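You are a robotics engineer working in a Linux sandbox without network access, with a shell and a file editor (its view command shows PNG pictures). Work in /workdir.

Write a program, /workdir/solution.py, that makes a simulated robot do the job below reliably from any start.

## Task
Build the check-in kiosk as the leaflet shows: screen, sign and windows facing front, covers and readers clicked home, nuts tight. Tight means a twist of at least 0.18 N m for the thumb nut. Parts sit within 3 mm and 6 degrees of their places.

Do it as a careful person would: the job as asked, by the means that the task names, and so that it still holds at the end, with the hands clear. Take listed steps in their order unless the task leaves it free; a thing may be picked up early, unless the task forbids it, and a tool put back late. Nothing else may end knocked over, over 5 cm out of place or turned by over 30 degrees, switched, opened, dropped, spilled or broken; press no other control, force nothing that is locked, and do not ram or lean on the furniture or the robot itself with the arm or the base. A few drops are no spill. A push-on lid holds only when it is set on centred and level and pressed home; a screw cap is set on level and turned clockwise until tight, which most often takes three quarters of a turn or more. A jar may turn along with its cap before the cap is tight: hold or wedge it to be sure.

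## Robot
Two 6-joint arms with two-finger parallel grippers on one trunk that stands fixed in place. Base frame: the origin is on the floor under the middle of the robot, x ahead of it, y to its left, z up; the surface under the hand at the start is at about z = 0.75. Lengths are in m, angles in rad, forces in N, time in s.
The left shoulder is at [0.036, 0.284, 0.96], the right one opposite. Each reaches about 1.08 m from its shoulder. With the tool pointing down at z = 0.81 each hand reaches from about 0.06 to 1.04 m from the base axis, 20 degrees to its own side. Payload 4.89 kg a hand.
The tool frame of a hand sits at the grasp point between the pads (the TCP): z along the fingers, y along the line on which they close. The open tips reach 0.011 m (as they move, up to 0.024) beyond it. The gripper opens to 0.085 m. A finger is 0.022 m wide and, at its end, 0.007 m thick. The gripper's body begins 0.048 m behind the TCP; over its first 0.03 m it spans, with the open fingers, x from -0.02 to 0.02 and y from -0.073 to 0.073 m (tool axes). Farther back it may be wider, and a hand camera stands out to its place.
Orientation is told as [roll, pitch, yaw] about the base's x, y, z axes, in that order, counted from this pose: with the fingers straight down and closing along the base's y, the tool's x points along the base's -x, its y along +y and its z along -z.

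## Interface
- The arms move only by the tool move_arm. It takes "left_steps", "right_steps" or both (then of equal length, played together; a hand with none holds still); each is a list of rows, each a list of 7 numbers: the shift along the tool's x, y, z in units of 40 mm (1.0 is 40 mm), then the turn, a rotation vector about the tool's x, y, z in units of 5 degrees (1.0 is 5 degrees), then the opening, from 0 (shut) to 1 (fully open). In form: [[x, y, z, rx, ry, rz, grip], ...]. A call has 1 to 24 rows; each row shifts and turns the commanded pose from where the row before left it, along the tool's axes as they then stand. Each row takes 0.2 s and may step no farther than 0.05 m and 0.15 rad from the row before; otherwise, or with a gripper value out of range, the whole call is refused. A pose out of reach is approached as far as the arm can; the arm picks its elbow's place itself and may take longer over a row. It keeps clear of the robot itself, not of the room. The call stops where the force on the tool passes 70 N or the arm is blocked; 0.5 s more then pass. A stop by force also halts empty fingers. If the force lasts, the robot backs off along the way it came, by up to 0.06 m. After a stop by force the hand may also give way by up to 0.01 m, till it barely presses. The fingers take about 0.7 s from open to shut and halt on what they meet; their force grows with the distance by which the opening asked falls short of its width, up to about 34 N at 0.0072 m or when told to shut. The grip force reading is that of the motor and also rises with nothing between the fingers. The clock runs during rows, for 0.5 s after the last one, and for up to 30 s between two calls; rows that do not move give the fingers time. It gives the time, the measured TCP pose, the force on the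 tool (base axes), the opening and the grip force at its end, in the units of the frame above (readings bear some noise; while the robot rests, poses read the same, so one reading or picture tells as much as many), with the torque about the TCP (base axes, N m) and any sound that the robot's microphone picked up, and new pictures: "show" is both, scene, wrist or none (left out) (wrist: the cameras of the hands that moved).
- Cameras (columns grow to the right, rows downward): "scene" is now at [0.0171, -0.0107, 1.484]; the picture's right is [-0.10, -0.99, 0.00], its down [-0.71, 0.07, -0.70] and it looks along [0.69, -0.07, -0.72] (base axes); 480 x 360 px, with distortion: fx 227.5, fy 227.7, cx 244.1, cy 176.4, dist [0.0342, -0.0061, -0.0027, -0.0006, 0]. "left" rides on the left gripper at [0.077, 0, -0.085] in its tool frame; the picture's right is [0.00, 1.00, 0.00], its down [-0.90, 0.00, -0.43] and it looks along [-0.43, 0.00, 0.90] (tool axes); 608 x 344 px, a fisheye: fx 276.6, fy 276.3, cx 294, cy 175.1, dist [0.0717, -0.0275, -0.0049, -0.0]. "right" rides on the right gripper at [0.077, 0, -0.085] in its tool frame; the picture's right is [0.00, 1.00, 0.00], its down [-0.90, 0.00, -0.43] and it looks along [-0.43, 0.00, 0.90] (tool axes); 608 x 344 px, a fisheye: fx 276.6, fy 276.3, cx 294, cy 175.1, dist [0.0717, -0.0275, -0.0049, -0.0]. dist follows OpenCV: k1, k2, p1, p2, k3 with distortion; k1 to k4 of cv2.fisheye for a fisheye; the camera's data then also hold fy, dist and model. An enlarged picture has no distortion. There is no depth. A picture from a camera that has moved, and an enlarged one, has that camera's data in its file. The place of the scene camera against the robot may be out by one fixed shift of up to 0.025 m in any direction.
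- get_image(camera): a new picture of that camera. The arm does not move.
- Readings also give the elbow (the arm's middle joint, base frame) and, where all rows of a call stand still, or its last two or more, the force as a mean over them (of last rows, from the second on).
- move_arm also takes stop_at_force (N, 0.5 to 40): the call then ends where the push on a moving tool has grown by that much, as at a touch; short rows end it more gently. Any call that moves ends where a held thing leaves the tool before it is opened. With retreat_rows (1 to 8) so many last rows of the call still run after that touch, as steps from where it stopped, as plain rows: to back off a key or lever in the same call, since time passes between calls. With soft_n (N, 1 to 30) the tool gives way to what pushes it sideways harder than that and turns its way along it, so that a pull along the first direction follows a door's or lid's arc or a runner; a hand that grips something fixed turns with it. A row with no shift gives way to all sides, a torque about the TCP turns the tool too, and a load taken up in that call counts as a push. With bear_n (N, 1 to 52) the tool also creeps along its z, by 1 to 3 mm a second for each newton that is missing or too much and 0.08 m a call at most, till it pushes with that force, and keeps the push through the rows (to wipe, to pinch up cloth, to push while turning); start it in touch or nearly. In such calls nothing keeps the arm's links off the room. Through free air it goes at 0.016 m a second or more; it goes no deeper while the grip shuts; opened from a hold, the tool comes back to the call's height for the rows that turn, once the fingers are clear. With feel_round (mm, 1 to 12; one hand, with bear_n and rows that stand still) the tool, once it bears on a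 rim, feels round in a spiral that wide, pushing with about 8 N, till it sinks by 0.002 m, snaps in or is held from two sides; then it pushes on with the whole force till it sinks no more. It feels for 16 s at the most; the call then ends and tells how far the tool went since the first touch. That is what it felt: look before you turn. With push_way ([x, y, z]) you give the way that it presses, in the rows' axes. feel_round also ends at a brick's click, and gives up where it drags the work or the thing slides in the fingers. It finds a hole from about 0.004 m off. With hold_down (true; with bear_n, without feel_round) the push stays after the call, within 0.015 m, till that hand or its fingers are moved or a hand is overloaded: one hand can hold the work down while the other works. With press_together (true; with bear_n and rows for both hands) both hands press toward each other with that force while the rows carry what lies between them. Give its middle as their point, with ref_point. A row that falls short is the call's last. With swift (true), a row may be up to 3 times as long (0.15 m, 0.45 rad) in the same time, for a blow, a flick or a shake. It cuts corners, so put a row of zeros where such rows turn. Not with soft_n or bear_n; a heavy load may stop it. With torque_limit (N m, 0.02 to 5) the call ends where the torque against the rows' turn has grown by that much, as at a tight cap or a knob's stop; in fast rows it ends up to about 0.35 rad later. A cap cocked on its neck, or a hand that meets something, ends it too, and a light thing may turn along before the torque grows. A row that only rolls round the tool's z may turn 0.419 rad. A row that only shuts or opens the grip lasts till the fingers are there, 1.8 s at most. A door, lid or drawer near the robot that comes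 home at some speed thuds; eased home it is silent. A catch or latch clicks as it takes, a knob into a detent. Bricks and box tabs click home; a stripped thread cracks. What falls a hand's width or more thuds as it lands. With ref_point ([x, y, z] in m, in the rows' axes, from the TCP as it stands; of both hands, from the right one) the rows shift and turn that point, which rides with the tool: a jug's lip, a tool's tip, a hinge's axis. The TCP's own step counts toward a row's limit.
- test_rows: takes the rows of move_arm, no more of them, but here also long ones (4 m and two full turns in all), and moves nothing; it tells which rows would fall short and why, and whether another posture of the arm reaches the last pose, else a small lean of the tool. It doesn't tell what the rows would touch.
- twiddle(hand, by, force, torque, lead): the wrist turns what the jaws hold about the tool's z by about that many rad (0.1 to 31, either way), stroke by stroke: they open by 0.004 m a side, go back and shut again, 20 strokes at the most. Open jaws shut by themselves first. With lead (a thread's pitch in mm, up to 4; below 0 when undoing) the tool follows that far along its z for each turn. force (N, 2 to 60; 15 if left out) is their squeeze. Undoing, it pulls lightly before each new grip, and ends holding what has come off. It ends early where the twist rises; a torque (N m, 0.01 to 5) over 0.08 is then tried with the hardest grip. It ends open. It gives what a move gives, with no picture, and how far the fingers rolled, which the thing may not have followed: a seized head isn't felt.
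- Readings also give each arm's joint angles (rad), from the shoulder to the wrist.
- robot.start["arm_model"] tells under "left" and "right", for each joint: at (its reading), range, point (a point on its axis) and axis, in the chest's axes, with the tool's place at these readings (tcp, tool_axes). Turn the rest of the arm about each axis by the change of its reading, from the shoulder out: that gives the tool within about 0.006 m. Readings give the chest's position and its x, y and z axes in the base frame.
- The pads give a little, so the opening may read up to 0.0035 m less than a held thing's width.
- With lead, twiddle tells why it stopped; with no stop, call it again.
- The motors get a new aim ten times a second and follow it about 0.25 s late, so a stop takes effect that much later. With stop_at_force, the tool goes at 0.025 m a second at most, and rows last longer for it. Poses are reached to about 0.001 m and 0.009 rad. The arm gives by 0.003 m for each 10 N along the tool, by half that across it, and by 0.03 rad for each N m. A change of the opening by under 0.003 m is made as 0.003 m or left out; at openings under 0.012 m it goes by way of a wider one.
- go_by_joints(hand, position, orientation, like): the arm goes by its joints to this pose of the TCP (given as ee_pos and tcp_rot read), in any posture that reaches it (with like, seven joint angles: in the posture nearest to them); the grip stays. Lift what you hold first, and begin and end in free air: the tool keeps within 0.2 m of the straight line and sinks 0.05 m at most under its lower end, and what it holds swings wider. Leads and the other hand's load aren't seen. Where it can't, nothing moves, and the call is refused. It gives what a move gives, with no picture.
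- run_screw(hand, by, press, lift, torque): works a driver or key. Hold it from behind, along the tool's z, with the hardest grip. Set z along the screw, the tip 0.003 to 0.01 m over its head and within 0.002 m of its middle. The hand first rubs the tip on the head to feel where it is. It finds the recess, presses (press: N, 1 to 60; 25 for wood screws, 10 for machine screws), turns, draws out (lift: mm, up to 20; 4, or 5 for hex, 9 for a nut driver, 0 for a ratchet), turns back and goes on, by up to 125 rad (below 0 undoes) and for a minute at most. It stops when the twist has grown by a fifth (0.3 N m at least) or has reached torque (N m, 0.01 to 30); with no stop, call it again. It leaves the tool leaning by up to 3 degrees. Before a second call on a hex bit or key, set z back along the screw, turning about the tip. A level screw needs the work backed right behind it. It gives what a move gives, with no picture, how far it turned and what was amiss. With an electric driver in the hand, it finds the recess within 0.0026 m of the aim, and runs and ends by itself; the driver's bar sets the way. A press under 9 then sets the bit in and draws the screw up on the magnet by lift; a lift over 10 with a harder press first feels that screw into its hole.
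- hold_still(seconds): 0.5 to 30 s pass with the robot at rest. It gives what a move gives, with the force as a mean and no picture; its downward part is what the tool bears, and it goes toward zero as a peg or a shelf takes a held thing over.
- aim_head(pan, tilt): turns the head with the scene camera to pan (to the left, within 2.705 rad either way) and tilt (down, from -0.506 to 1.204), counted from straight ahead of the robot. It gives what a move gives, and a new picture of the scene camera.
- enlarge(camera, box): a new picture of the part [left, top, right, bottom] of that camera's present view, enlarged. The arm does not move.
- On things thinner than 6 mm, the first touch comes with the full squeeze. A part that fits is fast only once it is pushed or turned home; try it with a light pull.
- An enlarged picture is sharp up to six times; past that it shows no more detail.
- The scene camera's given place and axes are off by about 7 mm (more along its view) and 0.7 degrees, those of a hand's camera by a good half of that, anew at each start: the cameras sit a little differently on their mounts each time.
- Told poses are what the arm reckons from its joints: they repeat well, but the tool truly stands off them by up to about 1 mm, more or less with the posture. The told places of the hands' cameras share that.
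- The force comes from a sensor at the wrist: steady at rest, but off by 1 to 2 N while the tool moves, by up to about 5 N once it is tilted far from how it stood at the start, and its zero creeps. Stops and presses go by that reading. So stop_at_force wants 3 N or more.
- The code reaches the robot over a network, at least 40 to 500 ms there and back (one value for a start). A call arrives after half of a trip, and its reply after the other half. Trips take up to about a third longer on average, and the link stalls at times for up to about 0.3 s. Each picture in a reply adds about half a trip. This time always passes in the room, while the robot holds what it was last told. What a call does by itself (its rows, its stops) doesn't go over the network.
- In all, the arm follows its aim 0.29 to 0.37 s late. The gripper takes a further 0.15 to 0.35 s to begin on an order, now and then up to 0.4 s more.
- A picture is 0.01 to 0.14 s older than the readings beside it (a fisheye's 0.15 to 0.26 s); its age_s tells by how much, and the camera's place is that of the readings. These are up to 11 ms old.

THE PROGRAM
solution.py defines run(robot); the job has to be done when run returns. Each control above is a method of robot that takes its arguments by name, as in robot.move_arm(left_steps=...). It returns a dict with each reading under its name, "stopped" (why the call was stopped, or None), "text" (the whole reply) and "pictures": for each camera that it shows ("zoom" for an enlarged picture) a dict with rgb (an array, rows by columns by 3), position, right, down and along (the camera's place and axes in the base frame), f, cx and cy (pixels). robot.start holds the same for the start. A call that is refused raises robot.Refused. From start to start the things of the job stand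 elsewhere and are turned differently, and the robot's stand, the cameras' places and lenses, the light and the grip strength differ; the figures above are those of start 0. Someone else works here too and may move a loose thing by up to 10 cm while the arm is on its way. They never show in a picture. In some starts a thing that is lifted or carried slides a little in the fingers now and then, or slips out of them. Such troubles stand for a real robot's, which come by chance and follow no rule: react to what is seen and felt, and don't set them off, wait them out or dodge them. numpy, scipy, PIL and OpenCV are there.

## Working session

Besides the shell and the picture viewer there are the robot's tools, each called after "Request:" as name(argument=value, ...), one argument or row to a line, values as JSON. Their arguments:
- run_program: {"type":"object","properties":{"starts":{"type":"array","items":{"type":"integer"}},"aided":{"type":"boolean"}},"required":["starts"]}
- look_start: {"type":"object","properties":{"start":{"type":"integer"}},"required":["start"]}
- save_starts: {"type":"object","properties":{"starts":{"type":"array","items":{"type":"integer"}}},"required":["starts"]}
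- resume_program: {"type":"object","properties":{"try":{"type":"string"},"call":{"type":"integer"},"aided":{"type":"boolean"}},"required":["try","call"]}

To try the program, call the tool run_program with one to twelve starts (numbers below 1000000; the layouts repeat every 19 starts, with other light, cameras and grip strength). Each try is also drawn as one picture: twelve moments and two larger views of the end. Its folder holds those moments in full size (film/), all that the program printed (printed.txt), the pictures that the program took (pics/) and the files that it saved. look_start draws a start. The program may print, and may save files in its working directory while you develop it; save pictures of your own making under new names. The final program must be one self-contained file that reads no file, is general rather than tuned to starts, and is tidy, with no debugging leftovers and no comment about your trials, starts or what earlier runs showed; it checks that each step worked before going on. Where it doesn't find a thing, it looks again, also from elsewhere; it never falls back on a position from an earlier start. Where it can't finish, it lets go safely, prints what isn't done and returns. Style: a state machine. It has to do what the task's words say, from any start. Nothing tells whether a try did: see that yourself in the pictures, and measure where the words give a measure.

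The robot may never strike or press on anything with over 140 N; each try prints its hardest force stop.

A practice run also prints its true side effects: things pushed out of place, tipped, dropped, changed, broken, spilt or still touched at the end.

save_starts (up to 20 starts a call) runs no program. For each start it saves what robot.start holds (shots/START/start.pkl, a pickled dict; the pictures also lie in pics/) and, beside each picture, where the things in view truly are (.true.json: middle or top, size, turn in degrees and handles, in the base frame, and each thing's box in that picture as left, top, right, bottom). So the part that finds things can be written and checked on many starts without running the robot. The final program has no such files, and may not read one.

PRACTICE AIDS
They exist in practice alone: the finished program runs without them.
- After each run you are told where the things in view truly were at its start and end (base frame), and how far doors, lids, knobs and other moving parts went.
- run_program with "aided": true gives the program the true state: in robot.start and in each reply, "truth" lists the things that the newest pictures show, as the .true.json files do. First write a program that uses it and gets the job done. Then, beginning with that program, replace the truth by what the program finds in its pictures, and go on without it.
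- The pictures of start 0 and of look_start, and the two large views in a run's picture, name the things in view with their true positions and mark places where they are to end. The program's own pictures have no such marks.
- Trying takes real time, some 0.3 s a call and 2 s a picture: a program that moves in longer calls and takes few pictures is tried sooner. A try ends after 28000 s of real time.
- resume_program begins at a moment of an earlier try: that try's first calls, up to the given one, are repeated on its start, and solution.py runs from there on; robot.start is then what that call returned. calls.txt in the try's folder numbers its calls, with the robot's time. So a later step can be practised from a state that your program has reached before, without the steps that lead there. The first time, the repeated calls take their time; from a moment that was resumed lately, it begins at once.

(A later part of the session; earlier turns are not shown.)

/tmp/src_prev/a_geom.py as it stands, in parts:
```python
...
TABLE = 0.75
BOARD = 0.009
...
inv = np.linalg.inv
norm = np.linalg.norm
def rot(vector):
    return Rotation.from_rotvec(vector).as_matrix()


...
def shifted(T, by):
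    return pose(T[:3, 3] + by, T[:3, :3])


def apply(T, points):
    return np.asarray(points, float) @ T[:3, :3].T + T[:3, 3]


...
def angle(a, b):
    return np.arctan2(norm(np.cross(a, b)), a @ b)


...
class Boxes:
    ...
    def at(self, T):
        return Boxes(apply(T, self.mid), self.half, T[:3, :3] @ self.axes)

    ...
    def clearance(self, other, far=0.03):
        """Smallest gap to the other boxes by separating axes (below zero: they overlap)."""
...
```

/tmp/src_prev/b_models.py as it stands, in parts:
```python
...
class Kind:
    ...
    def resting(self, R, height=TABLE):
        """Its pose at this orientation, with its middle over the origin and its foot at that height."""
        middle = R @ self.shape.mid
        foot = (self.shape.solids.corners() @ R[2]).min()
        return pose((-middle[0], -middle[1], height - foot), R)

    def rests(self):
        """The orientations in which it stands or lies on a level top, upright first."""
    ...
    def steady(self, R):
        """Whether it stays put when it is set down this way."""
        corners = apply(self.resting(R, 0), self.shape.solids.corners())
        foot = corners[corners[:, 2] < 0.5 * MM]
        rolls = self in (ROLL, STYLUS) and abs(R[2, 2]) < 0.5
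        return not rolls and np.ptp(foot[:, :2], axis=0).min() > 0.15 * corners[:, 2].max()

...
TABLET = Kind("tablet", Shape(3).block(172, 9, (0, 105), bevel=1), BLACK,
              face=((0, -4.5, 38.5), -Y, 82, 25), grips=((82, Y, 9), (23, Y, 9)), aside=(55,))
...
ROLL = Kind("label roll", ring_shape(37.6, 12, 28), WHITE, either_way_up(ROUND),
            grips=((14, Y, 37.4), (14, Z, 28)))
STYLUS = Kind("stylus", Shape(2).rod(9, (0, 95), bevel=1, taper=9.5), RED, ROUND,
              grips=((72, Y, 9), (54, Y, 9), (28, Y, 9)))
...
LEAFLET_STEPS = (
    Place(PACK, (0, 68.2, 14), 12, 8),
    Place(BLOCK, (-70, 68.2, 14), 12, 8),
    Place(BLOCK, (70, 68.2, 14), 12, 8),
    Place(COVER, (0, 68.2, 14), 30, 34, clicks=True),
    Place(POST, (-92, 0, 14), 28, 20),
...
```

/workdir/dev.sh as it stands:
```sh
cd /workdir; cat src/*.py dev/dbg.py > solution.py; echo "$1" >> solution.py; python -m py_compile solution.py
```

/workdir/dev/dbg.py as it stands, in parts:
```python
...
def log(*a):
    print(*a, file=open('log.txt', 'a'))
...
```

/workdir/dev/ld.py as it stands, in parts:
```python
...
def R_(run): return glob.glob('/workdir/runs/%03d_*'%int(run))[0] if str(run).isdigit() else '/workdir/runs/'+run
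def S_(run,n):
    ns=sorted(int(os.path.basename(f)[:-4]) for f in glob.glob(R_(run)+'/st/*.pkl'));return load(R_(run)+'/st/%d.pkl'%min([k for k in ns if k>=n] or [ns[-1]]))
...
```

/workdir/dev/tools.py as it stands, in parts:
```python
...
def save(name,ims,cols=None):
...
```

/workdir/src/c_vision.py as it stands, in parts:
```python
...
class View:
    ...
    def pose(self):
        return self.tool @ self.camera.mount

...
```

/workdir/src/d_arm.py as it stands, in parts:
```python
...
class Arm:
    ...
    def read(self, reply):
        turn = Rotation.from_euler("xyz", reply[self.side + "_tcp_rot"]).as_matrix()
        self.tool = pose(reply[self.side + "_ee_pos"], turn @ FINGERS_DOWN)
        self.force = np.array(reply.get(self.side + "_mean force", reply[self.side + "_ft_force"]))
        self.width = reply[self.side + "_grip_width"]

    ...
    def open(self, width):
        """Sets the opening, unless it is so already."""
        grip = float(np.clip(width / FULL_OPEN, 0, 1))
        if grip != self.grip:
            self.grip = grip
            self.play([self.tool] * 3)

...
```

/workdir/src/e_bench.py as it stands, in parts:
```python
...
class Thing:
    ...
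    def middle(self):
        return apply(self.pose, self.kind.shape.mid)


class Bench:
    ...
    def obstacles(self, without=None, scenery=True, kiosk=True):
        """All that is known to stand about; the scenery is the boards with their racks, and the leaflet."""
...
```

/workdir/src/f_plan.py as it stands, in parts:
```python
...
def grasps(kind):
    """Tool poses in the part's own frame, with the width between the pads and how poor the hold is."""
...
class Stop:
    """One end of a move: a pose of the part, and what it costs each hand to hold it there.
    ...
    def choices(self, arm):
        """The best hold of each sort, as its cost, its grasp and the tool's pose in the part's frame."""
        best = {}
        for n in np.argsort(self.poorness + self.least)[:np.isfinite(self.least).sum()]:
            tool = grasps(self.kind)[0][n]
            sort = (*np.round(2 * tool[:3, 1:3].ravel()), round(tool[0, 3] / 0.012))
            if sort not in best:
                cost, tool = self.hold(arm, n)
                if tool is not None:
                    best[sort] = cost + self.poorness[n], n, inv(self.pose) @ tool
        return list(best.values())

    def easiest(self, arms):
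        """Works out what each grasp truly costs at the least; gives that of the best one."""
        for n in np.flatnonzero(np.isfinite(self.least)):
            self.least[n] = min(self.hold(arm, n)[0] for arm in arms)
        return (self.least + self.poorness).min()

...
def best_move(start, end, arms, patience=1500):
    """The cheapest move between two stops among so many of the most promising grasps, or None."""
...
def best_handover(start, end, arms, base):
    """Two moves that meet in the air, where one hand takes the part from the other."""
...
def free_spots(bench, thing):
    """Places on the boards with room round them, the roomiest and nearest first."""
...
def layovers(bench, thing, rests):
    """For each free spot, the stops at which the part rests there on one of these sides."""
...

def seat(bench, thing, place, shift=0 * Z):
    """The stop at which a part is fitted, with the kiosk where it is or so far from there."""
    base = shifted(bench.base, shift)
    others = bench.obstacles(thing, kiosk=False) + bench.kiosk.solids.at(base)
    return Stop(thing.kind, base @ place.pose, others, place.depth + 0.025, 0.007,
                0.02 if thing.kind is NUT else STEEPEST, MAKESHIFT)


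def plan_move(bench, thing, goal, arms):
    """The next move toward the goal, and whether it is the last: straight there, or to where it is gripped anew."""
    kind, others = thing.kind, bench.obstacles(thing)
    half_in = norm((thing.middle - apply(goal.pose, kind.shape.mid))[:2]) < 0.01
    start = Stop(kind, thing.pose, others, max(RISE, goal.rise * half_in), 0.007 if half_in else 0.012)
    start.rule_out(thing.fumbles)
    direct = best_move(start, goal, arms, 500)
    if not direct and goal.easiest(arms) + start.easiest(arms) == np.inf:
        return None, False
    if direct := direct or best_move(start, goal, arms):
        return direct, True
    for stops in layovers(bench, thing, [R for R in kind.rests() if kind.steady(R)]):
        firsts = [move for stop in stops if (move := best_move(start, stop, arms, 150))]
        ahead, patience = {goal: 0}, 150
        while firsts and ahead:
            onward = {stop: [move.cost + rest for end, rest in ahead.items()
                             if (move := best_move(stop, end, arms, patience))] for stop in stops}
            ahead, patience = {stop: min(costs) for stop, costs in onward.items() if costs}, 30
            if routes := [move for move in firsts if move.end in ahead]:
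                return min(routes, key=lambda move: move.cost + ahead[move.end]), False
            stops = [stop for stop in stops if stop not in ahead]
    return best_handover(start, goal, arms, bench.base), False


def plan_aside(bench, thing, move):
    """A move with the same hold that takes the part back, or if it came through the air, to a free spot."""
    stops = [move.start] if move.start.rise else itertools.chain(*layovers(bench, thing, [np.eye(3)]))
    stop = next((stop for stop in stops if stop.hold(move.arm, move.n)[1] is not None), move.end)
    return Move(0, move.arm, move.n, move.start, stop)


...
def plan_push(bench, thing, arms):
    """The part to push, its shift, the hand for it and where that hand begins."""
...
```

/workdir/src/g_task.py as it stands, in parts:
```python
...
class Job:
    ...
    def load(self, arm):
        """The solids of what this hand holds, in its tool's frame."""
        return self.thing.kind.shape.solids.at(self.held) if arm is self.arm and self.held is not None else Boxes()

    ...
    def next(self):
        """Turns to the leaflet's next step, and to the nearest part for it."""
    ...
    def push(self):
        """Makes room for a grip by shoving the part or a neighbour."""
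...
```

```bash
cd /workdir && cat > dev/t16.py <<'E'
exec(open('/workdir/dev/ld.py').read())
job,st=S_(sys.argv[1],int(sys.argv[2]));b,th=job.bench,job.thing;arms=(job.arm,job.arm.other);kind=th.kind
p=plan_push(b,th,arms);p[0].pose=shifted(p[0].pose,p[1])
others=b.obstacles(th);goal=seat(b,th,job.place);start=Stop(kind,th.pose,others)
print(goal.easiest(arms),start.easiest(arms),np.isfinite(start.least).sum(),np.isfinite(goal.least).sum(),len(start.least))
print([(R[2].round(2),kind.steady(R)) for R in kind.rests()]); print(free_spots(b,th),[x.middle for x in b.boards])
for stops in layovers(b,th,[R for R in kind.rests() if kind.steady(R)]):
    print(len(stops),[bool(best_move(start,s,arms,150)) for s in stops],[bool(best_move(s,goal,arms,150)) for s in stops])
for a in arms: print(a.side,[(round(c,2),T[:3,2].round(2),T[:3,3].round(3)) for c,n,T in start.choices(a)],'\n  goal',[(round(c,2),T[:3,2].round(2),T[:3,3].round(3)) for c,n,T in goal.choices(a)])
E
OMP_NUM_THREADS=1 timeout 500 python dev/t16.py 053_start69 903; sed -n 1,243p src/b_models.py
```

```text
0.5745643896429321 1.7599136545969434 16 760 3303
[(array([0., 0., 1.]), np.False_), (array([0., 1., 0.]), False), (array([ 0.,  0., -1.]), np.False_)]
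[(np.float64(0.6149829180742934), np.float64(-0.18678132467208677), 0), (np.float64(0.6899768798190432), np.float64(-0.30678509141516697), 0), (np.float64(0.6297225991278791), np.float64(0.3314436769897727), 0), (np.float64(0.6148300734487263), np.float64(0.3914704433434874), 0)] [array([0.705, 0.361, 0.765]), array([ 0.705, -0.262,  0.77 ])]
0 [] []
0 [] []
0 [] []
0 [] []
left [] 
  goal [(np.float64(0.57), array([ 0.07,  0.11, -0.99]), array([-0.001, -0.001,  0.083])), (np.float64(0.7), array([-0.22,  0.13, -0.97]), array([ 0.004, -0.003,  0.073])), (np.float64(0.71), array([-0.22,  0.13, -0.97]), array([ 0.006, -0.003,  0.079])), (np.float64(0.77), array([ 0.07,  0.11, -0.99]), array([-0.003, -0.006,  0.087])), (np.float64(0.78), array([-0.22,  0.13, -0.97]), array([ 0.004, -0.003,  0.073])), (np.float64(0.79), array([-0.22,  0.13, -0.97]), array([ 0.006, -0.003,  0.079])), (np.float64(0.83), array([ 0.07,  0.11, -0.99]), array([-0.004, -0.006,  0.073])), (np.float64(1.15), array([ 0.13,  0.22, -0.97]), array([0.003, 0.006, 0.086])), (np.float64(1.3), array([-0.22,  0.13, -0.97]), array([-0.006,  0.003,  0.086])), (np.float64(1.86), array([-0.71,  0.  , -0.71]), array([0.008, 0.   , 0.08 ])), (np.float64(1.89), array([-0.71,  0.  , -0.71]), array([0.005, 0.   , 0.084])), (np.float64(1.91), array([-0.71,  0.  , -0.71]), array([0.008, 0.   , 0.08 ])), (np.float64(1.94), array([-0.71,  0.  , -0.71]), array([0.005, 0.   , 0.084])), (np.float64(2.15), array([-0.79,  0.  , -0.61]), array([0.009, 0.   , 0.079])), (np.float64(2.2), array([-0.79,  0.  , -0.61]), array([0.009, 0.   , 0.079])), (np.float64(2.45), array([-0.79,  0.  , -0.61]), array([ 0.003, -0.   ,  0.069])), (np.float64(2.5), array([-0.79,  0.  , -0.61]), array([ 0.003, -0.   ,  0.069])), (np.float64(2.9), array([-0.79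,  0.  , -0.61]), array([0.018, 0.   , 0.073])), (np.float64(2.96), array([-0.79,  0.  , -0.61]), array([0.018, 0.   , 0.073]))]
right [(np.float64(1.76), array([-0.  , -0.99,  0.13]), array([0.   , 0.022, 0.069])), (np.float64(1.81), array([-0.  , -0.99, -0.13]), array([0.   , 0.022, 0.075]))] 
  goal [(np.float64(2.1), array([ 0.43,  0.25, -0.87]), array([-0.008, -0.005,  0.071])), (np.float64(2.09), array([ 0.43,  0.25, -0.87]), array([-0.008, -0.005,  0.071])), (np.float64(2.15), array([ 0.53,  0.3 , -0.79]), array([-0.005, -0.003,  0.069])), (np.float64(2.15), array([ 0.53,  0.3 , -0.79]), array([-0.005, -0.003,  0.069])), (np.float64(2.09), array([ 0.61,  0.35, -0.71]), array([-0.007, -0.004,  0.08 ])), (np.float64(2.16), array([ 0.61,  0.35, -0.71]), array([-0.004, -0.002,  0.084])), (np.float64(2.09), array([ 0.61,  0.35, -0.71]), array([-0.007, -0.004,  0.08 ])), (np.float64(2.16), array([ 0.61,  0.35, -0.71]), array([-0.004, -0.002,  0.084])), (np.float64(2.33), array([ 0.69,  0.4 , -0.61]), array([-0.008, -0.005,  0.079])), (np.float64(2.33), array([ 0.69,  0.4 , -0.61]), array([-0.008, -0.005,  0.079])), (np.float64(2.72), array([ 0.69,  0.4 , -0.61]), array([-0.003, -0.002,  0.087])), (np.float64(2.73), array([ 0.69,  0.4 , -0.61]), array([-0.003, -0.002,  0.087])), (np.float64(3.07), array([ 0.69,  0.4 , -0.61]), array([-0.016, -0.009,  0.073])), (np.float64(3.08), array([ 0.69,  0.4 , -0.61]), array([-0.016, -0.009,  0.073]))]


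# ---------------------------------------------------------------- the things of the job

BOX_TURNS = sorted(np.round(Rotation.create_group("O").as_matrix()), key=lambda R: -np.trace(R) - 9 * R[2, 2])
HALF_TURN = [rot(Z * k * np.pi) for k in range(2)]
QUARTER_TURNS = [rot(Z * k * np.pi / 2) for k in range(4)]
ROUND = [rot(Z * k * np.pi / 6) for k in range(12)]


def either_way_up(turns):
    return turns + [turn @ rot(X * np.pi) for turn in turns]


class Kind:
    """One sort of thing (lengths in mm).

    colour: its top's tint against the base plate, and how far that may be off.
    same: the turns that change nothing about it.
    face: the print, window or hole (middle, normal, width, height) that tells which way it faces.
    grips: where the pads may close on it, as (height, axis, width).
    makeshift, aside: other grips, and offsets along its length, that do for carrying but not for fitting.
    """

    def __init__(self, name, shape, colour, same=(np.eye(3),), face=None, grips=(), makeshift=(), aside=()):
        self.name, self.shape, self.face = name, shape.done(), face
        self.grips = [(0, *grip, False) for grip in grips] + [(0, *grip, True) for grip in makeshift]
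        self.grips += [(way * x, *grip, True) for way in (1, -1) for x in aside for grip in grips]
        self.colour = np.array(colour, np.float32)
        self.round = len(same) >= len(ROUND)
        self.same = np.array([pose(shape.mid - R @ shape.mid, R) for R in same])
        self.body = shape.solids[[shape.solids.half.prod(1).argmax()]]
        core = shape.solids[(2 * shape.solids.half[:, 0] > 0.7 * shape.size[0])].corners()
        mid, size = (core.min(0) + core.max(0)) / 2, np.ptp(core, axis=0)
        self.alike = []
        for R in BOX_TURNS:
            known = any(np.allclose(A[:3, :3] @ S, R) for A in self.alike for S in same)
            if np.allclose(np.abs(R) @ size, size, atol=2.5 * MM) and not known:
                self.alike.append(pose(mid - R @ mid, R))

    def likeness(self, tints):
        return np.exp(-(((tints - self.colour[0]) / self.colour[1]) ** 2).sum(-1) / 8)

    def holds(self, points):
        """Which of these points of its own frame lie inside of it."""
        radius = self.shape.size[0] / 2 if self.round else np.inf
        return (self.shape.solids.depth(points).max(1) > 0) & (norm(points[:, :2], axis=1) < radius)

    def buried(self, T, others):
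        """The share of its body that at this pose would lie well inside of other things."""
        points = self.body.mid + self.body.half * np.mgrid[-0.8:0.8:5j, -0.8:0.8:5j, -0.8:0.8:5j].reshape(3, -1).T
        return (others.depth(apply(T, points)).max(1) > 1.5 * MM).mean()

    def resting(self, R, height=TABLE):
        """Its pose at this orientation, with its middle over the origin and its foot at that height."""
        middle = R @ self.shape.mid
        foot = (self.shape.solids.corners() @ R[2]).min()
        return pose((-middle[0], -middle[1], height - foot), R)

    def rests(self):
        """The orientations in which it stands or lies on a level top, upright first."""
        found = []
        for R in BOX_TURNS:
            on_end = abs(R[2, 0]) > 0.5 and self.shape.size[0] > 0.1 - MM
            known = any(np.allclose(R[2] @ S[:3, :3], A[2]) for A in found for S in self.same)
            if not on_end and not known:
                found.append(R)
        return found

    def steady(self, R):
        """Whether it stays put when it is set down this way."""
        corners = apply(self.resting(R, 0), self.shape.solids.corners())
        foot = corners[corners[:, 2] < 0.5 * MM]
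        rolls = self in (ROLL, STYLUS) and abs(R[2, 2]) < 0.5
        return not rolls and np.ptp(foot[:, :2], axis=0).min() > 0.15 * corners[:, 2].max()

    def stances(self, any_side):
        """The poses to look for at first: on the table, on a board, or propped on a board's edge."""
        small = self.shape.size.max() < 0.07
        leans = [rot(rot(Z * k * np.pi / 3) @ X * lean) for k in range(6 * small) for lean in (0.25, 0.5)]
        poses = []
        for R in self.rests()[:None if any_side else 1]:
            poses += [self.resting(R, TABLE + height) for height in (0, BOARD / 2, BOARD, 0.014)]
            poses += [self.resting(lean @ R) for lean in leans]
        return poses

    def falls(self):
        """The poses to look for after a fall, a list for each side: on top of things or leaning on them."""
        groups = {}
        for R in self.rests():
            size = np.abs(R) @ self.shape.size
            poses = [self.resting(R, TABLE + height) for height in np.arange(0, 0.055, 0.0045)]
            for axis, length in ((Y, max(size[0], size[2])), (X, max(size[1], size[2]))):
                step = min(0.012 / length, 0.27)
                for lean in np.arange(step, min(0.09 / length, 0.8), step):
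                    poses += [self.resting(rot(axis * lean * way) @ R, TABLE + height)
                              for way in (1, -1) for height in (0.002, 0.012)]
            groups.setdefault(np.abs(R[2]).argmax() if len(self.shape.solids) == 1 else tuple(R[2]), poses)
        return list(groups.values())


def base_shape():
    shape = Shape(5).block(260, 200, (0, 14), bevel=1.5).block(199.6, 37.8, (14, 26), (0, 68.2), 0.8)
    for x, wide in ((-70, 51.1), (0, 63.1), (70, 51.1)):
        shape.square(wide, 29.1, (x, 68.2, 25))
    for x in (-92, 92):
        shape.block(32.2, 30.3, (14, 42), (x, 0), 0.8).square(24.3, 22.3, (x, 0, 41))
    shape.block(43.7, 43.7, (14, 18.7), (-94, -66)).rod(10, (18.7, 45), (-94, -66), 0.8)
    shape.block(28.4, 21.4, (14, 25), (-22, -66), 1).square(12.4, 5.3, (-22, -66, 24))
    shape.block(23.4, 23.4, (14, 25), (42, -66), 1).square(9.3, 9.3, (42, -66, 24))
    return shape.block(30.8, 30.8, (14, 24), (100, -66), 0.8).square(22.8, 22.8, (100, -66, 23))


def post_shape():
    shape = Shape(3).block(24, 22, (0, 28)).block(10.2, 10.8, (28, 150), bevel=0.1)
    for y in (-8.1, 8.1):
        shape.block(23.6, 5.4, (28, 150), (0, y), 0.2)
    return shape.rod(6, (150, 172), bevel=0.8)


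def rail_shape():
    shape = Shape(3).block(216, 24, (0, 12), bevel=0.1).circle(7.9, (-92, 0, 12)).circle(7.9, (92, 0, 12))
    return shape.block(108, 14.4, (12, 21), bevel=1).square(100.5, 6.4, (0, 0, 20))


def ring_shape(across, hole, high):
    return Shape(2).rod(across, (0, high)).circle(hole, (0, 0, high)).circle(hole, (0, 0, 0), -Z)


def nut_shape():
    return Shape(2).rod(14, (0, 4)).circle(6.5, (0, 0, 0), -Z).rod(27.5, (4, 15)).circle(6.5, (0, 0, 15))


def reader_shape(peg, body, window):
    shape = Shape(2).block(*peg[:2], (0, peg[2]), bevel=0.1)
    shape.block(*body[:2], (peg[2], peg[2] + body[2]), bevel=2)
    return shape.square(*window[:2], (0, -body[1] / 2, window[2]), -Y)


def printer_cover_shape():
    return Shape(2).block(51, 51, (0, 40)).square(34, 6, (0, -25.5, 17.8), -Y).square(45, 45, (0, 0, 1), -Z)


def board_shape(*racks):
    shape = Shape(8).block(238, 298, (0, 9), bevel=1)
    for at, wide, deep, high in racks:
        shape.block(wide, deep, (9, 9 + high), at, 1.5)
    return shape


def leaflet_shape():
    shape = Shape(10).block(420, 4, (0, 302))
    for z in (51, 139):
        shape.square(402, 88, (0, -2, z), -Y)
    return shape


GREY = ((0.03, -0.03, 0.3), (0.07, 0.1, 9.0))
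WHITE = ((0.03, -0.05, 0.42), (0.06, 0.08, 0.3))
BLACK = ((0.03, -0.02, -0.42), (0.07, 0.08, 0.3))
WOOD = ((0.17, -0.27, 0.03), (0.1, 0.15, 0.4))
TEAL = ((-0.52, -0.03, -0.1), (0.2, 0.1, 0.4))
GREEN = ((-0.53, -0.44, -0.22), (0.2, 0.15, 0.4))
RED = ((0.7, -0.07, -0.18), (0.25, 0.12, 0.4))
ORANGE = ((0.55, -0.48, 0.03), (0.18, 0.2, 0.4))
BLUE = ((-0.23, 0.46, -0.15), (0.15, 0.2, 0.4))

BASE = Kind("base", base_shape(), ((0, 0, 0), (0.2, 0.25, 1)))
LEAFLET = Kind("leaflet", leaflet_shape(), GREY)
PACK = Kind("power pack", Shape(2).block(62, 28, (0, 30)), GREEN, either_way_up(HALF_TURN),
            grips=((15, Y, 28), (15, Z, 30)), makeshift=((15, X, 62),))
BLOCK = Kind("ballast block", Shape(2).block(50, 28, (0, 30)), GREY, either_way_up(HALF_TURN),
             grips=((15, Y, 28), (15, Z, 30)), makeshift=((15, X, 50),))
COVER = Kind("ballast cover", Shape(3).block(207, 45, (0, 36)).square(201, 39, (0, 0, 1), -Z), WHITE, HALF_TURN,
             grips=((18, Y, 45), (18, Z, 36)), aside=(65,))
POST = Kind("post", post_shape(), GREY, HALF_TURN, grips=((124, Y, 21.6), (75, Y, 21.6), (75, X, 23.6)),
            makeshift=((12, Y, 22), (12, X, 24), (45, Y, 21.6), (45, X, 23.6), (124, X, 23.6)))
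SILL = Kind("sill", Shape(3).block(146, 20, (0, 16), bevel=1).block(172, 9, (0, 16), bevel=1), BLACK,
            either_way_up(HALF_TURN), grips=((8, Y, 20), (8, Z, 16)), aside=(50,))
TABLET = Kind("tablet", Shape(3).block(172, 9, (0, 105), bevel=1), BLACK,
              face=((0, -4.5, 38.5), -Y, 82, 25), grips=((82, Y, 9), (23, Y, 9)), aside=(55,))
RAIL = Kind("rail", rail_shape(), WHITE, HALF_TURN, grips=((6, Y, 24), (10.5, Z, 21), (6, Z, 12)), aside=(40, 72))
SIGN = Kind("sign", Shape(3).block(100, 6, (0, 46)), TEAL,
            face=((0, -3, 35.5), -Y, 74, 11), grips=((31, Y, 6), (23, Z, 46)), aside=(32,))
NUT = Kind("thumb nut", nut_shape(), BLACK, ROUND,
           grips=((9.5, Y, 27.4), (7.5, Z, 15)), makeshift=((8, Y, 27.4), (11, Y, 27.4)))
HOLDER = Kind("stylus holder", Shape(2).block(22, 22, (0, 40)).square(11, 11, (0, 0, 38)), WHITE,
              QUARTER_TURNS, face=((0, 0, 38.5), Z, 11, 11), grips=((24, Y, 22),), makeshift=((20, Z, 40),))
ROLL = Kind("label roll", ring_shape(37.6, 12, 28), WHITE, either_way_up(ROUND),
            grips=((14, Y, 37.4), (14, Z, 28)))
STYLUS = Kind("stylus", Shape(2).rod(9, (0, 95), bevel=1, taper=9.5), RED, ROUND,
              grips=((72, Y, 9), (54, Y, 9), (28, Y, 9)))
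ORANGE_READER = Kind("orange reader", reader_shape((8.6, 8.6, 10.5), (30, 28, 42), (20, 18, 32.6)), ORANGE,
                     face=((0, -14, 32.6), -Y, 20, 18), grips=((31.5, X, 30), (31.5, Y, 28)))
BLUE_READER = Kind("blue reader", reader_shape((12, 5, 10.5), (44, 24, 36), (34, 17, 31.2)), BLUE,
                   face=((0, -12, 31.2), -Y, 34, 17), grips=((28, X, 44), (28, Y, 24)))
PRINTER_COVER = Kind("printer cover", printer_cover_shape(), TEAL,
                     face=((0, -25.5, 17.8), -Y, 34, 6), grips=((22, X, 51), (22, Y, 51)),
                     makeshift=((20, Z, 40),))

# Each parts board, a part that comes in one of its racks, and where that rack is.
BOARDS = (
    (Kind("frame board", board_shape(((0, 60), 114, 18, 12), ((0, 125), 188, 22, 16),
                                     ((-96, 60), 38, 36, 20), ((96, 60), 38, 36, 20)), WOOD), SIGN, (0, 60, 0)),
    (Kind("small parts board", board_shape(((-82, 35), 31, 23, 13), ((-74, 113), 22, 22, 30),
                                           ((76, 112), 27, 27, 13)), WOOD), BLUE_READER, (-82, 35, 0)),
)
LOOSE_KINDS = (POST, TABLET, SIGN, COVER, RAIL, SILL, PRINTER_COVER, BLUE_READER, STYLUS, PACK,
               ORANGE_READER, ROLL, NUT, HOLDER, BLOCK)


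class Place:
    """Where a part belongs on the base (mm), how deep it goes in, and how hard it is pushed home (N).

    A part that spans both posts goes in end by end: ends says how far out those are, and how
    far each may keep back from its post as it goes in.
    """

    def __init__(self, kind, at, depth, push, clicks=False, ends=None):
        self.kind, self.pose, self.depth = kind, pose(np.multiply(at, MM)), depth * MM
        self.push, self.clicks, self.ends = push, clicks, ends


LEAFLET_STEPS = (
    Place(PACK, (0, 68.2, 14), 12, 8),
    Place(BLOCK, (-70, 68.2, 14), 12, 8),
    Place(BLOCK, (70, 68.2, 14), 12, 8),
    Place(COVER, (0, 68.2, 14), 30, 34, clicks=True),
    Place(POST, (-92, 0, 14), 28, 20),
    Place(POST, (92, 0, 14), 28, 20),
    Place(SILL, (0, 0, 42), 122, 8, ends=(86, 1.4)),
    Place(TABLET, (0, 0, 58), 106, 8, ends=(86, 1.4)),
    Place(RAIL, (0, 0, 164), 22, 10, ends=(92, 0)),
    Place(NUT, (-92, 0, 176), 10, 4),
    Place(NUT, (92, 0, 176), 10, 4),
    Place(SIGN, (0, 0, 176), 9, 10),
    Place(HOLDER, (100, -66, 14), 10, 10),
    Place(ROLL, (-94, -66, 18.7), 26, 5),
    Place(ORANGE_READER, (42, -66, 14.5), 10.5, 34, clicks=True),
    Place(BLUE_READER, (-22, -66, 14.5), 10.5, 34, clicks=True),
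    Place(PRINTER_COVER, (-94, -66, 14), 33, 34, clicks=True),
    Place(STYLUS, (100, -66, 17), 37, 4),
)
```

```bash
cd /workdir && python - <<'E'
import re
p='src/f_plan.py';s=open(p).read()
old=s[s.index("    for stops in layovers(bench, thing, [R for R in kind.rests() if kind.steady(R)]):"):s.index("def plan_aside")]
new='''    steady, rolling = ([R for R in kind.rests() if test(R)] for test in (kind.steady, kind.rolls))
    return (best_layover(start, goal, arms, layovers(bench, thing, steady))
            or best_handover(start, goal, arms, bench.base)
            or best_layover(start, goal, arms, layovers(bench, thing, rolling))), False


'''
s=s.replace(old,new)
new2='''def best_layover(start, end, arms, spots):
    """The first move of the shortest chain that leads to the end by way of the stops at one of these spots."""
    for stops in spots:
        firsts = [move for stop in stops if (move := best_move(start, stop, arms, 150))]
        ahead, patience = {end: 0}, 150
        while firsts and ahead:
            onward = {stop: [move.cost + rest for later, rest in ahead.items()
                             if (move := best_move(stop, later, arms, patience))] for stop in stops}
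            ahead, patience = {stop: min(costs) for stop, costs in onward.items() if costs}, 30
            if routes := [move for move in firsts if move.end in ahead]:
                return min(routes, key=lambda move: move.cost + ahead[move.end])
            stops = [stop for stop in stops if stop not in ahead]
    return None


def seat('''
s=s.replace("def seat(",new2,1)
open(p,'w').write(s)
p='src/b_models.py';s=open(p).read()
s=s.replace('''    def steady(self, R):
''','''    def rolls(self, R):
        return self in (ROLL, STYLUS) and abs(R[2, 2]) < 0.5

    def steady(self, R):
''').replace('''        rolls = self in (ROLL, STYLUS) and abs(R[2, 2]) < 0.5
        return not rolls and''','''        return not self.rolls(R) and''')
open(p,'w').write(s)
E
./dev.sh ''; cat dev/lib.py | head; OMP_NUM_THREADS=1 timeout 400 python dev/t15.py 053_start69 903
```

```text
import sys,pickle,glob,os,time; sys.path.insert(0,'/workdir/dev')
from tools import save,ortho
from collections import defaultdict
for f in sorted(glob.glob('/workdir/src/*.py')): exec(compile(open(f).read(),f,'exec'))
np.set_printoptions(precision=3,suppress=True,linewidth=200)
def draw(v,items,gain=1.3,size=None):
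    im=np.clip(v.rgb*float(gain),0,255).astype('u1')
    for k,(shape,T) in enumerate(items):
        pts,_,_=shape.outline(apply(inv(T),v.pose[:3,3]));P=apply(T,pts);P=P[v.shows(P)]
        for u in v.project(P)[0]: cv2.circle(im,tuple(np.round(u*8).astype(int)),9,[(0,255,0),(255,0,255),(0,255,255)][k%3],-1,cv2.LINE_AA,3)
None False 15.709999084472656
58 23
('stylus', array([-0.017, -0.109,  0.   ]), array([[-0.988,  0.154,  0.   ,  0.876],
       [ 0.154,  0.988,  0.   ,  0.1  ],
       [ 0.   ,  0.   , -1.   ,  0.777],
       [ 0.   ,  0.   ,  0.   ,  1.   ]])) 17.348923206329346
None False 15.6785147190094
64 9
('stylus', array([-0.006,  0.008,  0.   ]), array([[-0.807, -0.59 ,  0.   ,  0.871],
       [-0.59 ,  0.807,  0.   , -0.094],
       [ 0.   ,  0.   , -1.   ,  0.777],
       [ 0.   ,  0.   ,  0.   ,  1.   ]])) 16.420892238616943
None False 14.8319730758667
69 0
None 15.628180503845215
```

```bash
cd /workdir && cat > dev/t16.py <<'E'
exec(open('/workdir/dev/ld.py').read())
job,st=S_(sys.argv[1],int(sys.argv[2]));b,th=job.bench,job.thing;arms=(job.arm,job.arm.other);kind=th.kind
th.pose=shifted(th.pose,np.array([-0.017,-0.109,0]))
others=b.obstacles(th);goal=seat(b,th,job.place);start=Stop(kind,th.pose,others)
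print(goal.easiest(arms),start.easiest(arms),np.isfinite(start.least).sum(),np.isfinite(goal.least).sum(),len(start.least))
for stops in layovers(b,th,[R for R in kind.rests() if kind.rolls(R)]):
    print(len(stops),[bool(best_move(start,s,arms,150)) for s in stops],[bool(best_move(s,goal,arms,150)) for s in stops],[np.isfinite(s.least).sum() for s in stops],[np.isfinite(s.least+start.least).sum() for s in stops])
n=np.flatnonzero(np.isfinite(start.least));print(grasps(kind)[0][n][:,:3,2:].transpose(0,2,1).reshape(-1,6))
E
OMP_NUM_THREADS=1 timeout 500 python dev/t16.py 053_start69 903
```

```text
0.5745643896429321 1.7594518801891912 16 760 3303
8 [True, True, True, True, True, True, True, True] [False, False, False, False, False, False, False, False] [np.int64(16), np.int64(16), np.int64(16), np.int64(16), np.int64(16), np.int64(16), np.int64(16), np.int64(16)] [np.int64(16), np.int64(16), np.int64(16), np.int64(16), np.int64(16), np.int64(16), np.int64(16), np.int64(16)]
8 [True, True, True, True, True, True, True, True] [False, False, False, False, False, False, False, False] [np.int64(16), np.int64(16), np.int64(16), np.int64(16), np.int64(16), np.int64(16), np.int64(16), np.int64(16)] [np.int64(16), np.int64(16), np.int64(16), np.int64(16), np.int64(16), np.int64(16), np.int64(16), np.int64(16)]
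8 [False, False, False, False, False, False, True, True] [False, False, False, False, False, False, False, False] [np.int64(16), np.int64(16), np.int64(16), np.int64(16), np.int64(16), np.int64(16), np.int64(16), np.int64(16)] [np.int64(16), np.int64(16), np.int64(16), np.int64(16), np.int64(16), np.int64(16), np.int64(16), np.int64(16)]
8 [False, False, False, False, False, False, False, False] [False, False, False, False, False, False, False, False] [np.int64(16), np.int64(16), np.int64(16), np.int64(16), np.int64(16), np.int64(16), np.int64(16), np.int64(16)] [np.int64(16), np.int64(16), np.int64(16), np.int64(16), np.int64(16), np.int64(16), np.int64(16), np.int64(16)]
[[-0.991  0.    -0.131  0.022  0.     0.075]
 [-0.991  0.    -0.131  0.022  0.     0.08 ]
 [-0.991  0.     0.131  0.022  0.     0.069]
 [-0.991  0.     0.131  0.022  0.     0.064]
 [ 0.991  0.     0.131 -0.022  0.     0.069]
 [ 0.991  0.     0.131 -0.022  0.     0.064]
 [ 0.991  0.    -0.131 -0.022  0.     0.075]
 [ 0.991  0.    -0.131 -0.022  0.     0.08 ]
 [-0.991  0.    -0.131  0.022  0.     0.062]
 [-0.991  0.     0.131  0.022  0.     0.046]
 [ 0.991  0.     0.131 -0.022  0.     0.046]
 [ 0.991  0.    -0.131 -0.022  0.     0.062]
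 [-0.991  0.    -0.131  0.022  0.     0.036]
 [-0.991  0.     0.131  0.022  0.     0.02 ]
 [ 0.991  0.     0.131 -0.022  0.     0.02 ]
 [ 0.991  0.    -0.131 -0.022  0.     0.036]]
```

```bash
cd /workdir && python - <<'E'
p='src/f_plan.py';s=open(p).read()
old=s[s.index("    steady, rolling = ("):s.index("def plan_aside")]
new='''    spots = layovers(bench, thing, [R for R in kind.rests() if kind.steady(R)])
    return best_layover(start, goal, arms, spots) or best_handover(start, goal, arms, bench.base), False


'''
s=s.replace(old,new)
s=s.replace('''        best = {}
        for n in np.argsort(self.poorness + self.least)''','''        best, lengthwise = {}, self.kind.shape.size.argmax()
        for n in np.argsort(self.poorness + self.least)''').replace("round(tool[0, 3] / 0.012))","round(tool[lengthwise, 3] / 0.012))")
open(p,'w').write(s)
p='src/b_models.py';s=open(p).read()
s=s.replace('''    def rolls(self, R):
        return self in (ROLL, STYLUS) and abs(R[2, 2]) < 0.5

''','').replace('''        return not self.rolls(R) and''','''        rolls = self in (ROLL, STYLUS) and abs(R[2, 2]) < 0.5
        return not rolls and''')
open(p,'w').write(s)
E
./dev.sh ''; OMP_NUM_THREADS=1 timeout 400 python dev/t15.py 053_start69 903; cat dev/t5.py
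```

```text
None False 13.867233753204346
58 23
('stylus', array([-0.017, -0.109,  0.   ]), array([[-0.988,  0.154,  0.   ,  0.876],
       [ 0.154,  0.988,  0.   ,  0.1  ],
       [ 0.   ,  0.   , -1.   ,  0.777],
       [ 0.   ,  0.   ,  0.   ,  1.   ]])) 15.59311294555664
(np.float64(3.4844986042165176), 'right', array([-0.046,  0.616,  0.787]), <__main__.Move object at 0x7f8e3531fd90>) False 13.569585800170898
# plan from random fallen poses
exec(open('/workdir/dev/ld.py').read())
rng=np.random.default_rng(int(sys.argv[1]));names=sys.argv[2].split(',');N=int(sys.argv[3])
for name in names:
  for it in range(N):
    run=rng.choice(['022_start11','022_start4','022_start6','022_start9','020_start2','021_start15'])
    n=[int(l.split()[0]) for l in open(R_(run)+'/log.txt') if '==== '+name+' t' in l]
    if not n: continue
    job,st=S_(run,n[0]+1);b=job.bench;thing=job.thing;k=thing.kind
    for a in job.arms: a.tool=a.parked
    rests=[R for R in k.rests() if k.steady(R) or k.round]
    while True:
        i=rng.integers(len(rests));p=np.r_[b.base[:2,3]*rng.random()+0,0]*0
        s=rng.random();p[:2]=b.base[:2,3]*s+thing.middle[:2]*(1-s)+rng.normal(0,.05,2)
        R=rot(Z*rng.uniform(0,7))@rests[i]
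        ok=False
        for h in (0,BOARD,.014):
            T=shifted(k.resting(R,TABLE+h),p)
            if k.shape.solids.at(T).clearance(b.obstacles(thing))>-.0008: ok=True;break
        if ok: break
    thing.pose=T;t=time.time();arms=sorted(job.arms,key=lambda a:norm(a.shoulder-thing.middle))
    m,final=plan_move(b,thing,seat(b,thing,job.place),arms)
    s='%s %s up %s at %s room %.0f: %.1fs '%(run,name,rests[i][2].round(),thing.middle.round(2),1e3*k.shape.solids.at(shifted(T,.01*Z)).clearance(b.obstacles(thing)[b.obstacles(thing).corners()[:,2].reshape(-1,8).max(1)>T[2,3]+.012]),time.time()-t)
    tl=lambda T:np.degrees(angle(T[:3,2],-Z))
    if m is None: s+='NONE'
    else:
        s+='%s cost %.1f w %d tilt %d %d %s'%(m.arm.side,m.cost,m.width*1e3,tl(m.pick),tl(m.put),'direct' if final else 'hand' if m.sequel else 'lay up %s'%m.end.pose[2,:3].round())
        if m.sequel: s+=' at %s give %s take %s w %d tilt %d %d'%(m.end.pose[:3,3].round(2),(apply(inv(m.end.pose)@m.put,.02*Z)*1e3).round(),(apply(inv(m.end.pose)@m.sequel.pick,.02*Z)*1e3).round(),m.sequel.width*1e3,tl(m.sequel.pick),tl(m.sequel.put))
    print(s,flush=True)
```

```bash
cd /workdir && ls runs | tail -14 && cat > dev/t17.py <<'E'
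# plan (with pushes) from random fallen poses
exec(open('/workdir/dev/ld.py').read())
rng=np.random.default_rng(int(sys.argv[1]));T1=time.time()+int(sys.argv[2])
names=sys.argv[3].split(',') if len(sys.argv)>3 else [p.kind.name for p in LEAFLET_STEPS if p.kind is not TABLET]
runs=['053_start70','053_start72','053_start73','053_start74','050_start58','050_start60','050_start66','050_start68','053_start69']
while time.time()<T1:
    run=rng.choice(runs);name=rng.choice(names)
    n=[int(l.split()[0]) for l in open(R_(run)+'/log.txt') if '==== '+name+' t' in l]
    if not n: continue
    n=rng.choice(n);job,st=S_(run,n+1);b=job.bench;thing=job.thing
    if thing is None: continue
    k=thing.kind
    for a in job.arms: a.tool=a.parked
    rests=[R for R in k.rests() if k.steady(R) or (k.round and abs(R[2,2])<.5)]
    for _ in range(500):
        i=rng.integers(len(rests));p=np.zeros(3)
        s=rng.random();p[:2]=apply(b.base,job.place.pose[:3,3])[:2]*s+thing.middle[:2]*(1-s)+rng.normal(0,.05,2)
        R=rot(Z*rng.uniform(0,7))@rests[i];ok=False
        for h in (0,BOARD,.014):
            T=shifted(k.resting(R,TABLE+h),p)
            if k.shape.solids.at(T).clearance(b.obstacles(thing))>-.0008: ok=True;break
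        if ok: break
    if not ok: continue
    thing.pose=T;t=time.time();arms=sorted(job.arms,key=lambda a:norm(a.shoulder-thing.middle));out=''
    os.makedirs('/tmp/mc',exist_ok=True);tag='%s_%d_%d'%(run,n,rng.integers(1e4))
    for j in range(5):
        goal=seat(b,thing,job.place);m,final=plan_move(b,thing,goal,arms)
        if m: out+='direct' if final else 'hand' if m.sequel else 'lay';break
        if goal.easiest(arms)==np.inf: out+='drag';break
        e=Stop(k,thing.pose,b.obstacles(thing)).easiest(arms)
        pl=plan_push(b,thing,arms)
        if not pl: out+='NONE(start %.1f)'%e;break
        out+='push(%s %d%s) '%(pl[0].kind.name[:4],norm(pl[1])*1e3,'' if e==np.inf else ' grippable');pl[0].pose=shifted(pl[0].pose,pl[1])
    else: out+='NONE many'
    if 'NONE' in out: np.save('/tmp/mc/'+tag,T)
    print('%s %s up %s h %d at %s: %.0fs %s'%(tag,name,rests[i][2].round(),h*1e3,apply(inv(b.base),apply(T,k.shape.mid))[:2].round(3),time.time()-t,out),flush=True)
E
(OMP_NUM_THREADS=1 python dev/t17.py 1 480 > /tmp/mc1.txt 2>&1 &); OMP_NUM_THREADS=1 timeout 570 python dev/t17.py 2 480 > /tmp/mc2.txt 2>&1; cat /tmp/mc[12].txt | wc -l; cat /tmp/mc[12].txt | awk '{print $NF}' | sort | uniq -c; grep -h -E "NONE|Error|grippable" /tmp/mc[12].txt
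```

```text
050_start58
050_start60
050_start62
050_start64
050_start66
050_start68
051_start62
052_start58
053_start69
053_start70
053_start71
053_start72
053_start73
053_start74
104
      3 1.9)
     39 direct
      1 drag
     23 hand
      4 inf)
     34 lay
053_start69_772_7871 blue reader up [0. 1. 0.] h 14 at [ 0.015 -0.003]: 6s NONE(start inf)
050_start66_754_353 stylus up [0. 1. 0.] h 9 at [0.28  0.078]: 90s push(styl 10 grippable) push(styl 30 grippable) push(styl 50 grippable) NONE(start 1.9)
053_start74_538_7293 thumb nut up [0. 0. 1.] h 14 at [-0.014 -0.011]: 30s NONE(start inf)
050_start68_740_9108 stylus up [0. 1. 0.] h 9 at [ 0.026 -0.315]: 35s push(styl 39 grippable) NONE(start 1.9)
053_start72_657_7195 sign up [0. 1. 0.] h 14 at [ 0.022 -0.01 ]: 6s NONE(start inf)
053_start74_760_1986 blue reader up [-1.  0.  0.] h 14 at [ 0.008 -0.046]: 18s NONE(start inf)
053_start74_824_3649 stylus up [0. 1. 0.] h 9 at [0.337 0.072]: 58s push(styl 69 grippable) push(styl 69 grippable) NONE(start 1.9)
```

```bash
cd /workdir && grep -h stylus /tmp/mc[12].txt | grep -v holder; cat > dev/t16.py <<'E'
exec(open('/workdir/dev/ld.py').read())
tag=sys.argv[1];run,n=tag.rsplit('_',2)[:2]
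job,st=S_(run,int(n)+1);b,th=job.bench,job.thing;kind=th.kind;th.pose=np.load('/tmp/mc/%s.npy'%tag)
for a in job.arms: a.tool=a.parked
arms=sorted(job.arms,key=lambda a:norm(a.shoulder-th.middle))
others=b.obstacles(th);goal=seat(b,th,job.place);start=Stop(kind,th.pose,others)
print(th.middle,b.base[:3,3],goal.easiest(arms),start.easiest(arms),np.isfinite(start.least).sum(),np.isfinite(goal.least).sum(),len(start.least))
for a in arms: print(a.side,[(round(float(c),2),T[:3,2].round(2),T[:3,3].round(3)) for c,n,T in start.choices(a)],'\n  goal',[(round(float(c),2),round(float(np.degrees(angle(T[:3,2],-Z)))),round(T[2,3]*1e3)) for c,n,T in goal.choices(a)])
E
for t in 050_start68_740_9108 053_start74_824_3649; do OMP_NUM_THREADS=1 python dev/t16.py $t; done
```

```text
050_start66_754_353 stylus up [0. 1. 0.] h 9 at [0.28  0.078]: 90s push(styl 10 grippable) push(styl 30 grippable) push(styl 50 grippable) NONE(start 1.9)
050_start58_684_4483 stylus up [0. 1. 0.] h 14 at [ 0.167 -0.036]: 1s direct
050_start68_740_9108 stylus up [0. 1. 0.] h 9 at [ 0.026 -0.315]: 35s push(styl 39 grippable) NONE(start 1.9)
053_start69_860_3993 stylus up [0. 1. 0.] h 9 at [-0.192 -0.141]: 17s hand
053_start73_876_7169 stylus up [0. 1. 0.] h 14 at [0.172 0.043]: 3s direct
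053_start74_824_8224 stylus up [0. 1. 0.] h 14 at [ 0.121 -0.024]: 22s hand
053_start69_860_8332 stylus up [0. 1. 0.] h 9 at [-0.19  -0.134]: 18s hand
053_start74_824_3649 stylus up [0. 1. 0.] h 9 at [0.337 0.072]: 58s push(styl 69 grippable) push(styl 69 grippable) NONE(start 1.9)
[ 0.73  -0.426  0.763] [ 0.676 -0.115  0.751] 0.5662167401954183 1.8713936309659298 2 765 3303
right [(1.87, array([-0.  , -0.99,  0.13]), array([0.   , 0.022, 0.069]))] 
  goal [(0.57, 8, 82), (0.57, 8, 69), (0.69, 15, 73), (0.7, 15, 79), (0.7, 15, 73), (0.72, 15, 79), (0.74, 8, 91), (0.84, 15, 91), (0.86, 15, 91), (0.96, 8, 65), (1.32, 15, 65), (1.34, 15, 65), (1.42, 15, 102), (1.43, 15, 102), (1.83, 45, 80), (1.84, 45, 80), (1.87, 45, 68), (1.87, 45, 68), (2.11, 45, 66), (2.12, 45, 66), (2.12, 52, 79), (2.12, 53, 79), (2.14, 45, 94), (2.14, 45, 94), (2.28, 52, 67), (2.29, 53, 67), (2.38, 52, 66), (2.38, 53, 66), (2.5, 52, 92), (2.52, 53, 92), (2.69, 45, 103), (2.7, 45, 103)]
left [] 
  goal [(2.12, 30, 71), (2.08, 30, 71), (2.39, 30, 79), (2.35, 30, 79), (2.14, 38, 91), (2.1, 38, 91)]
[ 0.838 -0.331  0.763] [0.754 0.003 0.75 ] 0.5203653719094017 1.6860665027110344 17 765 3303
right [(1.69, array([-0.  , -0.99, -0.13]), array([-0.   ,  0.022,  0.075])), (1.73, array([-0.  , -0.99, -0.13]), array([0.   , 0.022, 0.08 ])), (1.98, array([-0.  , -0.99,  0.13]), array([-0.   ,  0.022,  0.069])), (2.03, array([-0.  , -0.99, -0.13]), array([-0.   ,  0.02 ,  0.091])), (2.03, array([-0.  , -0.97, -0.26]), array([-0.   ,  0.022,  0.078])), (2.38, array([-0.  , -0.97,  0.26]), array([-0.   ,  0.015,  0.084])), (2.5, array([-0.  , -0.97,  0.26]), array([-0.   ,  0.019,  0.083]))] 
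  goal [(0.52, 8, 82), (0.53, 8, 69), (0.68, 15, 73), (0.69, 8, 91), (0.7, 15, 79), (0.78, 15, 73), (0.8, 15, 79), (0.84, 15, 91), (0.94, 15, 91), (0.93, 8, 65), (1.32, 15, 65), (1.42, 15, 65), (1.41, 15, 102), (1.52, 15, 102), (1.83, 45, 80), (1.87, 45, 68), (1.87, 45, 80), (1.91, 45, 68), (2.11, 45, 66), (2.12, 53, 79), (2.13, 45, 94), (2.15, 45, 66), (2.16, 53, 79), (2.18, 45, 94), (2.28, 53, 67), (2.32, 53, 67), (2.38, 53, 66), (2.42, 53, 66), (2.5, 53, 92), (2.54, 53, 92), (2.69, 45, 103), (2.73, 45, 103)]
left [] 
  goal [(0.53, 8, 82), (0.53, 8, 69), (0.68, 15, 73), (0.7, 8, 91), (0.7, 15, 79), (0.72, 15, 73), (0.74, 15, 79), (0.83, 15, 91), (0.87, 15, 91), (0.94, 8, 65), (1.32, 15, 65), (1.36, 15, 65), (1.41, 15, 102), (1.45, 15, 102), (1.83, 45, 80), (1.87, 45, 68), (1.9, 45, 80), (1.93, 45, 68), (2.11, 45, 66), (2.12, 53, 79), (2.13, 45, 94), (2.16, 45, 66), (2.19, 53, 79), (2.21, 45, 94), (2.28, 53, 67), (2.36, 53, 67), (2.38, 53, 66), (2.45, 53, 66), (2.5, 53, 92), (2.57, 53, 92), (2.69, 45, 103), (2.76, 45, 103)]
```

```bash
cd /workdir && python - <<'E'
p='src/f_plan.py';s=open(p).read()
old=s[s.index("    spots = layovers(bench, thing, [R for R"):s.index("def plan_aside")]
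new='''    steady = [R for R in kind.rests() if kind.steady(R)]
    lying = [R for R in kind.rests() if abs(R[2, 2]) < 0.5]
    return (best_layover(start, goal, arms, layovers(bench, thing, steady))
            or best_handover(start, goal, arms, bench.base)
            or best_detour(start, goal, arms, layovers(bench, thing, steady or lying), bench.base)), False


'''
s=s.replace(old,new)
s=s.replace("def seat(",'''def best_detour(start, end, arms, spots, base):
    """A move to one of these spots, from which the part can go on from hand to hand."""
    moves = (best_move(start, stop, arms, 150) for stops in spots for stop in stops[::2])
    return next((move for move in moves if move and best_handover(move.end, end, arms, base)), None)


def seat(''',1)
open(p,'w').write(s)
E
./dev.sh ''; (OMP_NUM_THREADS=1 python dev/t17.py 3 400 stylus > /tmp/mc1.txt 2>&1 &); OMP_NUM_THREADS=1 timeout 570 python dev/t17.py 4 400 stylus > /tmp/mc2.txt 2>&1; cat /tmp/mc[12].txt
```

```text
050_start68_740_856 stylus up [0. 1. 0.] h 9 at [ 0.096 -0.221]: 25s push(styl 69 grippable) direct
053_start73_876_4331 stylus up [0. 1. 0.] h 9 at [ 0.202 -0.019]: 41s push(styl 10 grippable) direct
053_start72_973_7378 stylus up [0. 1. 0.] h 14 at [0.162 0.004]: 16s hand
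053_start72_973_7732 stylus up [0. 1. 0.] h 9 at [0.27  0.096]: 14s hand
050_start58_684_9314 stylus up [0. 1. 0.] h 9 at [0.185 0.055]: 20s hand
053_start73_876_7221 stylus up [0. 1. 0.] h 9 at [ 0.192 -0.062]: 82s push(styl 60 grippable) push(styl 40 grippable) NONE(start 1.9)
053_start73_876_8200 stylus up [0. 1. 0.] h 9 at [ 0.187 -0.003]: 20s hand
050_start60_826_8497 stylus up [0. 1. 0.] h 9 at [0.158 0.096]: 42s push(styl 40 grippable) hand
050_start68_740_2919 stylus up [0. 1. 0.] h 0 at [ 0.125 -0.108]: 110s push(styl 10) push(styl 30) push(styl 30 grippable) push(styl 10 grippable) NONE(start 1.9)
053_start72_973_7522 stylus up [0. 1. 0.] h 9 at [0.316 0.088]: 13s hand
053_start74_824_7899 stylus up [0. 1. 0.] h 9 at [0.296 0.124]: 15s hand
050_start66_754_9430 stylus up [0. 1. 0.] h 0 at [ 0.154 -0.061]: 48s NONE(start 1.8)
053_start74_824_9428 stylus up [0. 1. 0.] h 14 at [ 0.13  -0.049]: 6s direct
053_start72_973_5220 stylus up [0. 1. 0.] h 14 at [ 0.158 -0.01 ]: 17s hand
053_start74_824_2169 stylus up [0. 1. 0.] h 14 at [ 0.106 -0.038]: 21s hand
050_start58_684_3618 stylus up [0. 1. 0.] h 0 at [0.21  0.132]: 36s push(styl 60) NONE(start 1.9)
053_start73_876_5371 stylus up [0. 1. 0.] h 14 at [0.153 0.049]: 19s hand
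053_start69_860_8764 stylus up [0. 1. 0.] h 14 at [ 0.107 -0.108]: 17s hand
053_start73_876_2251 stylus up [0. 1. 0.] h 9 at [0.309 0.019]: 81s push(styl 70 grippable) push(styl 9 grippable) NONE(start 1.9)
050_start68_740_6675 stylus up [0. 1. 0.] h 9 at [ 0.082 -0.185]: 16s hand
050_start60_826_5888 stylus up [0. 1. 0.] h 14 at [0.128 0.09 ]: 19s hand
050_start60_826_7552 stylus up [0. 1. 0.] h 14 at [0.102 0.032]: 6s direct
050_start66_754_2861 stylus up [0. 1. 0.] h 14 at [ 0.041 -0.006]: 25s NONE(start inf)
050_start60_826_8969 stylus up [0. 1. 0.] h 14 at [ 0.011 -0.021]: 30s NONE(start inf)
053_start69_860_7707 stylus up [0. 1. 0.] h 9 at [-0.167 -0.144]: 14s hand
053_start69_860_2414 stylus up [0. 1. 0.] h 9 at [ 0.158 -0.117]: 14s hand
053_start70_963_7507 stylus up [0. 1. 0.] h 9 at [ 0.203 -0.017]: 19s hand
053_start74_824_7842 stylus up [0. 1. 0.] h 14 at [0.17 0.01]: 20s hand
```

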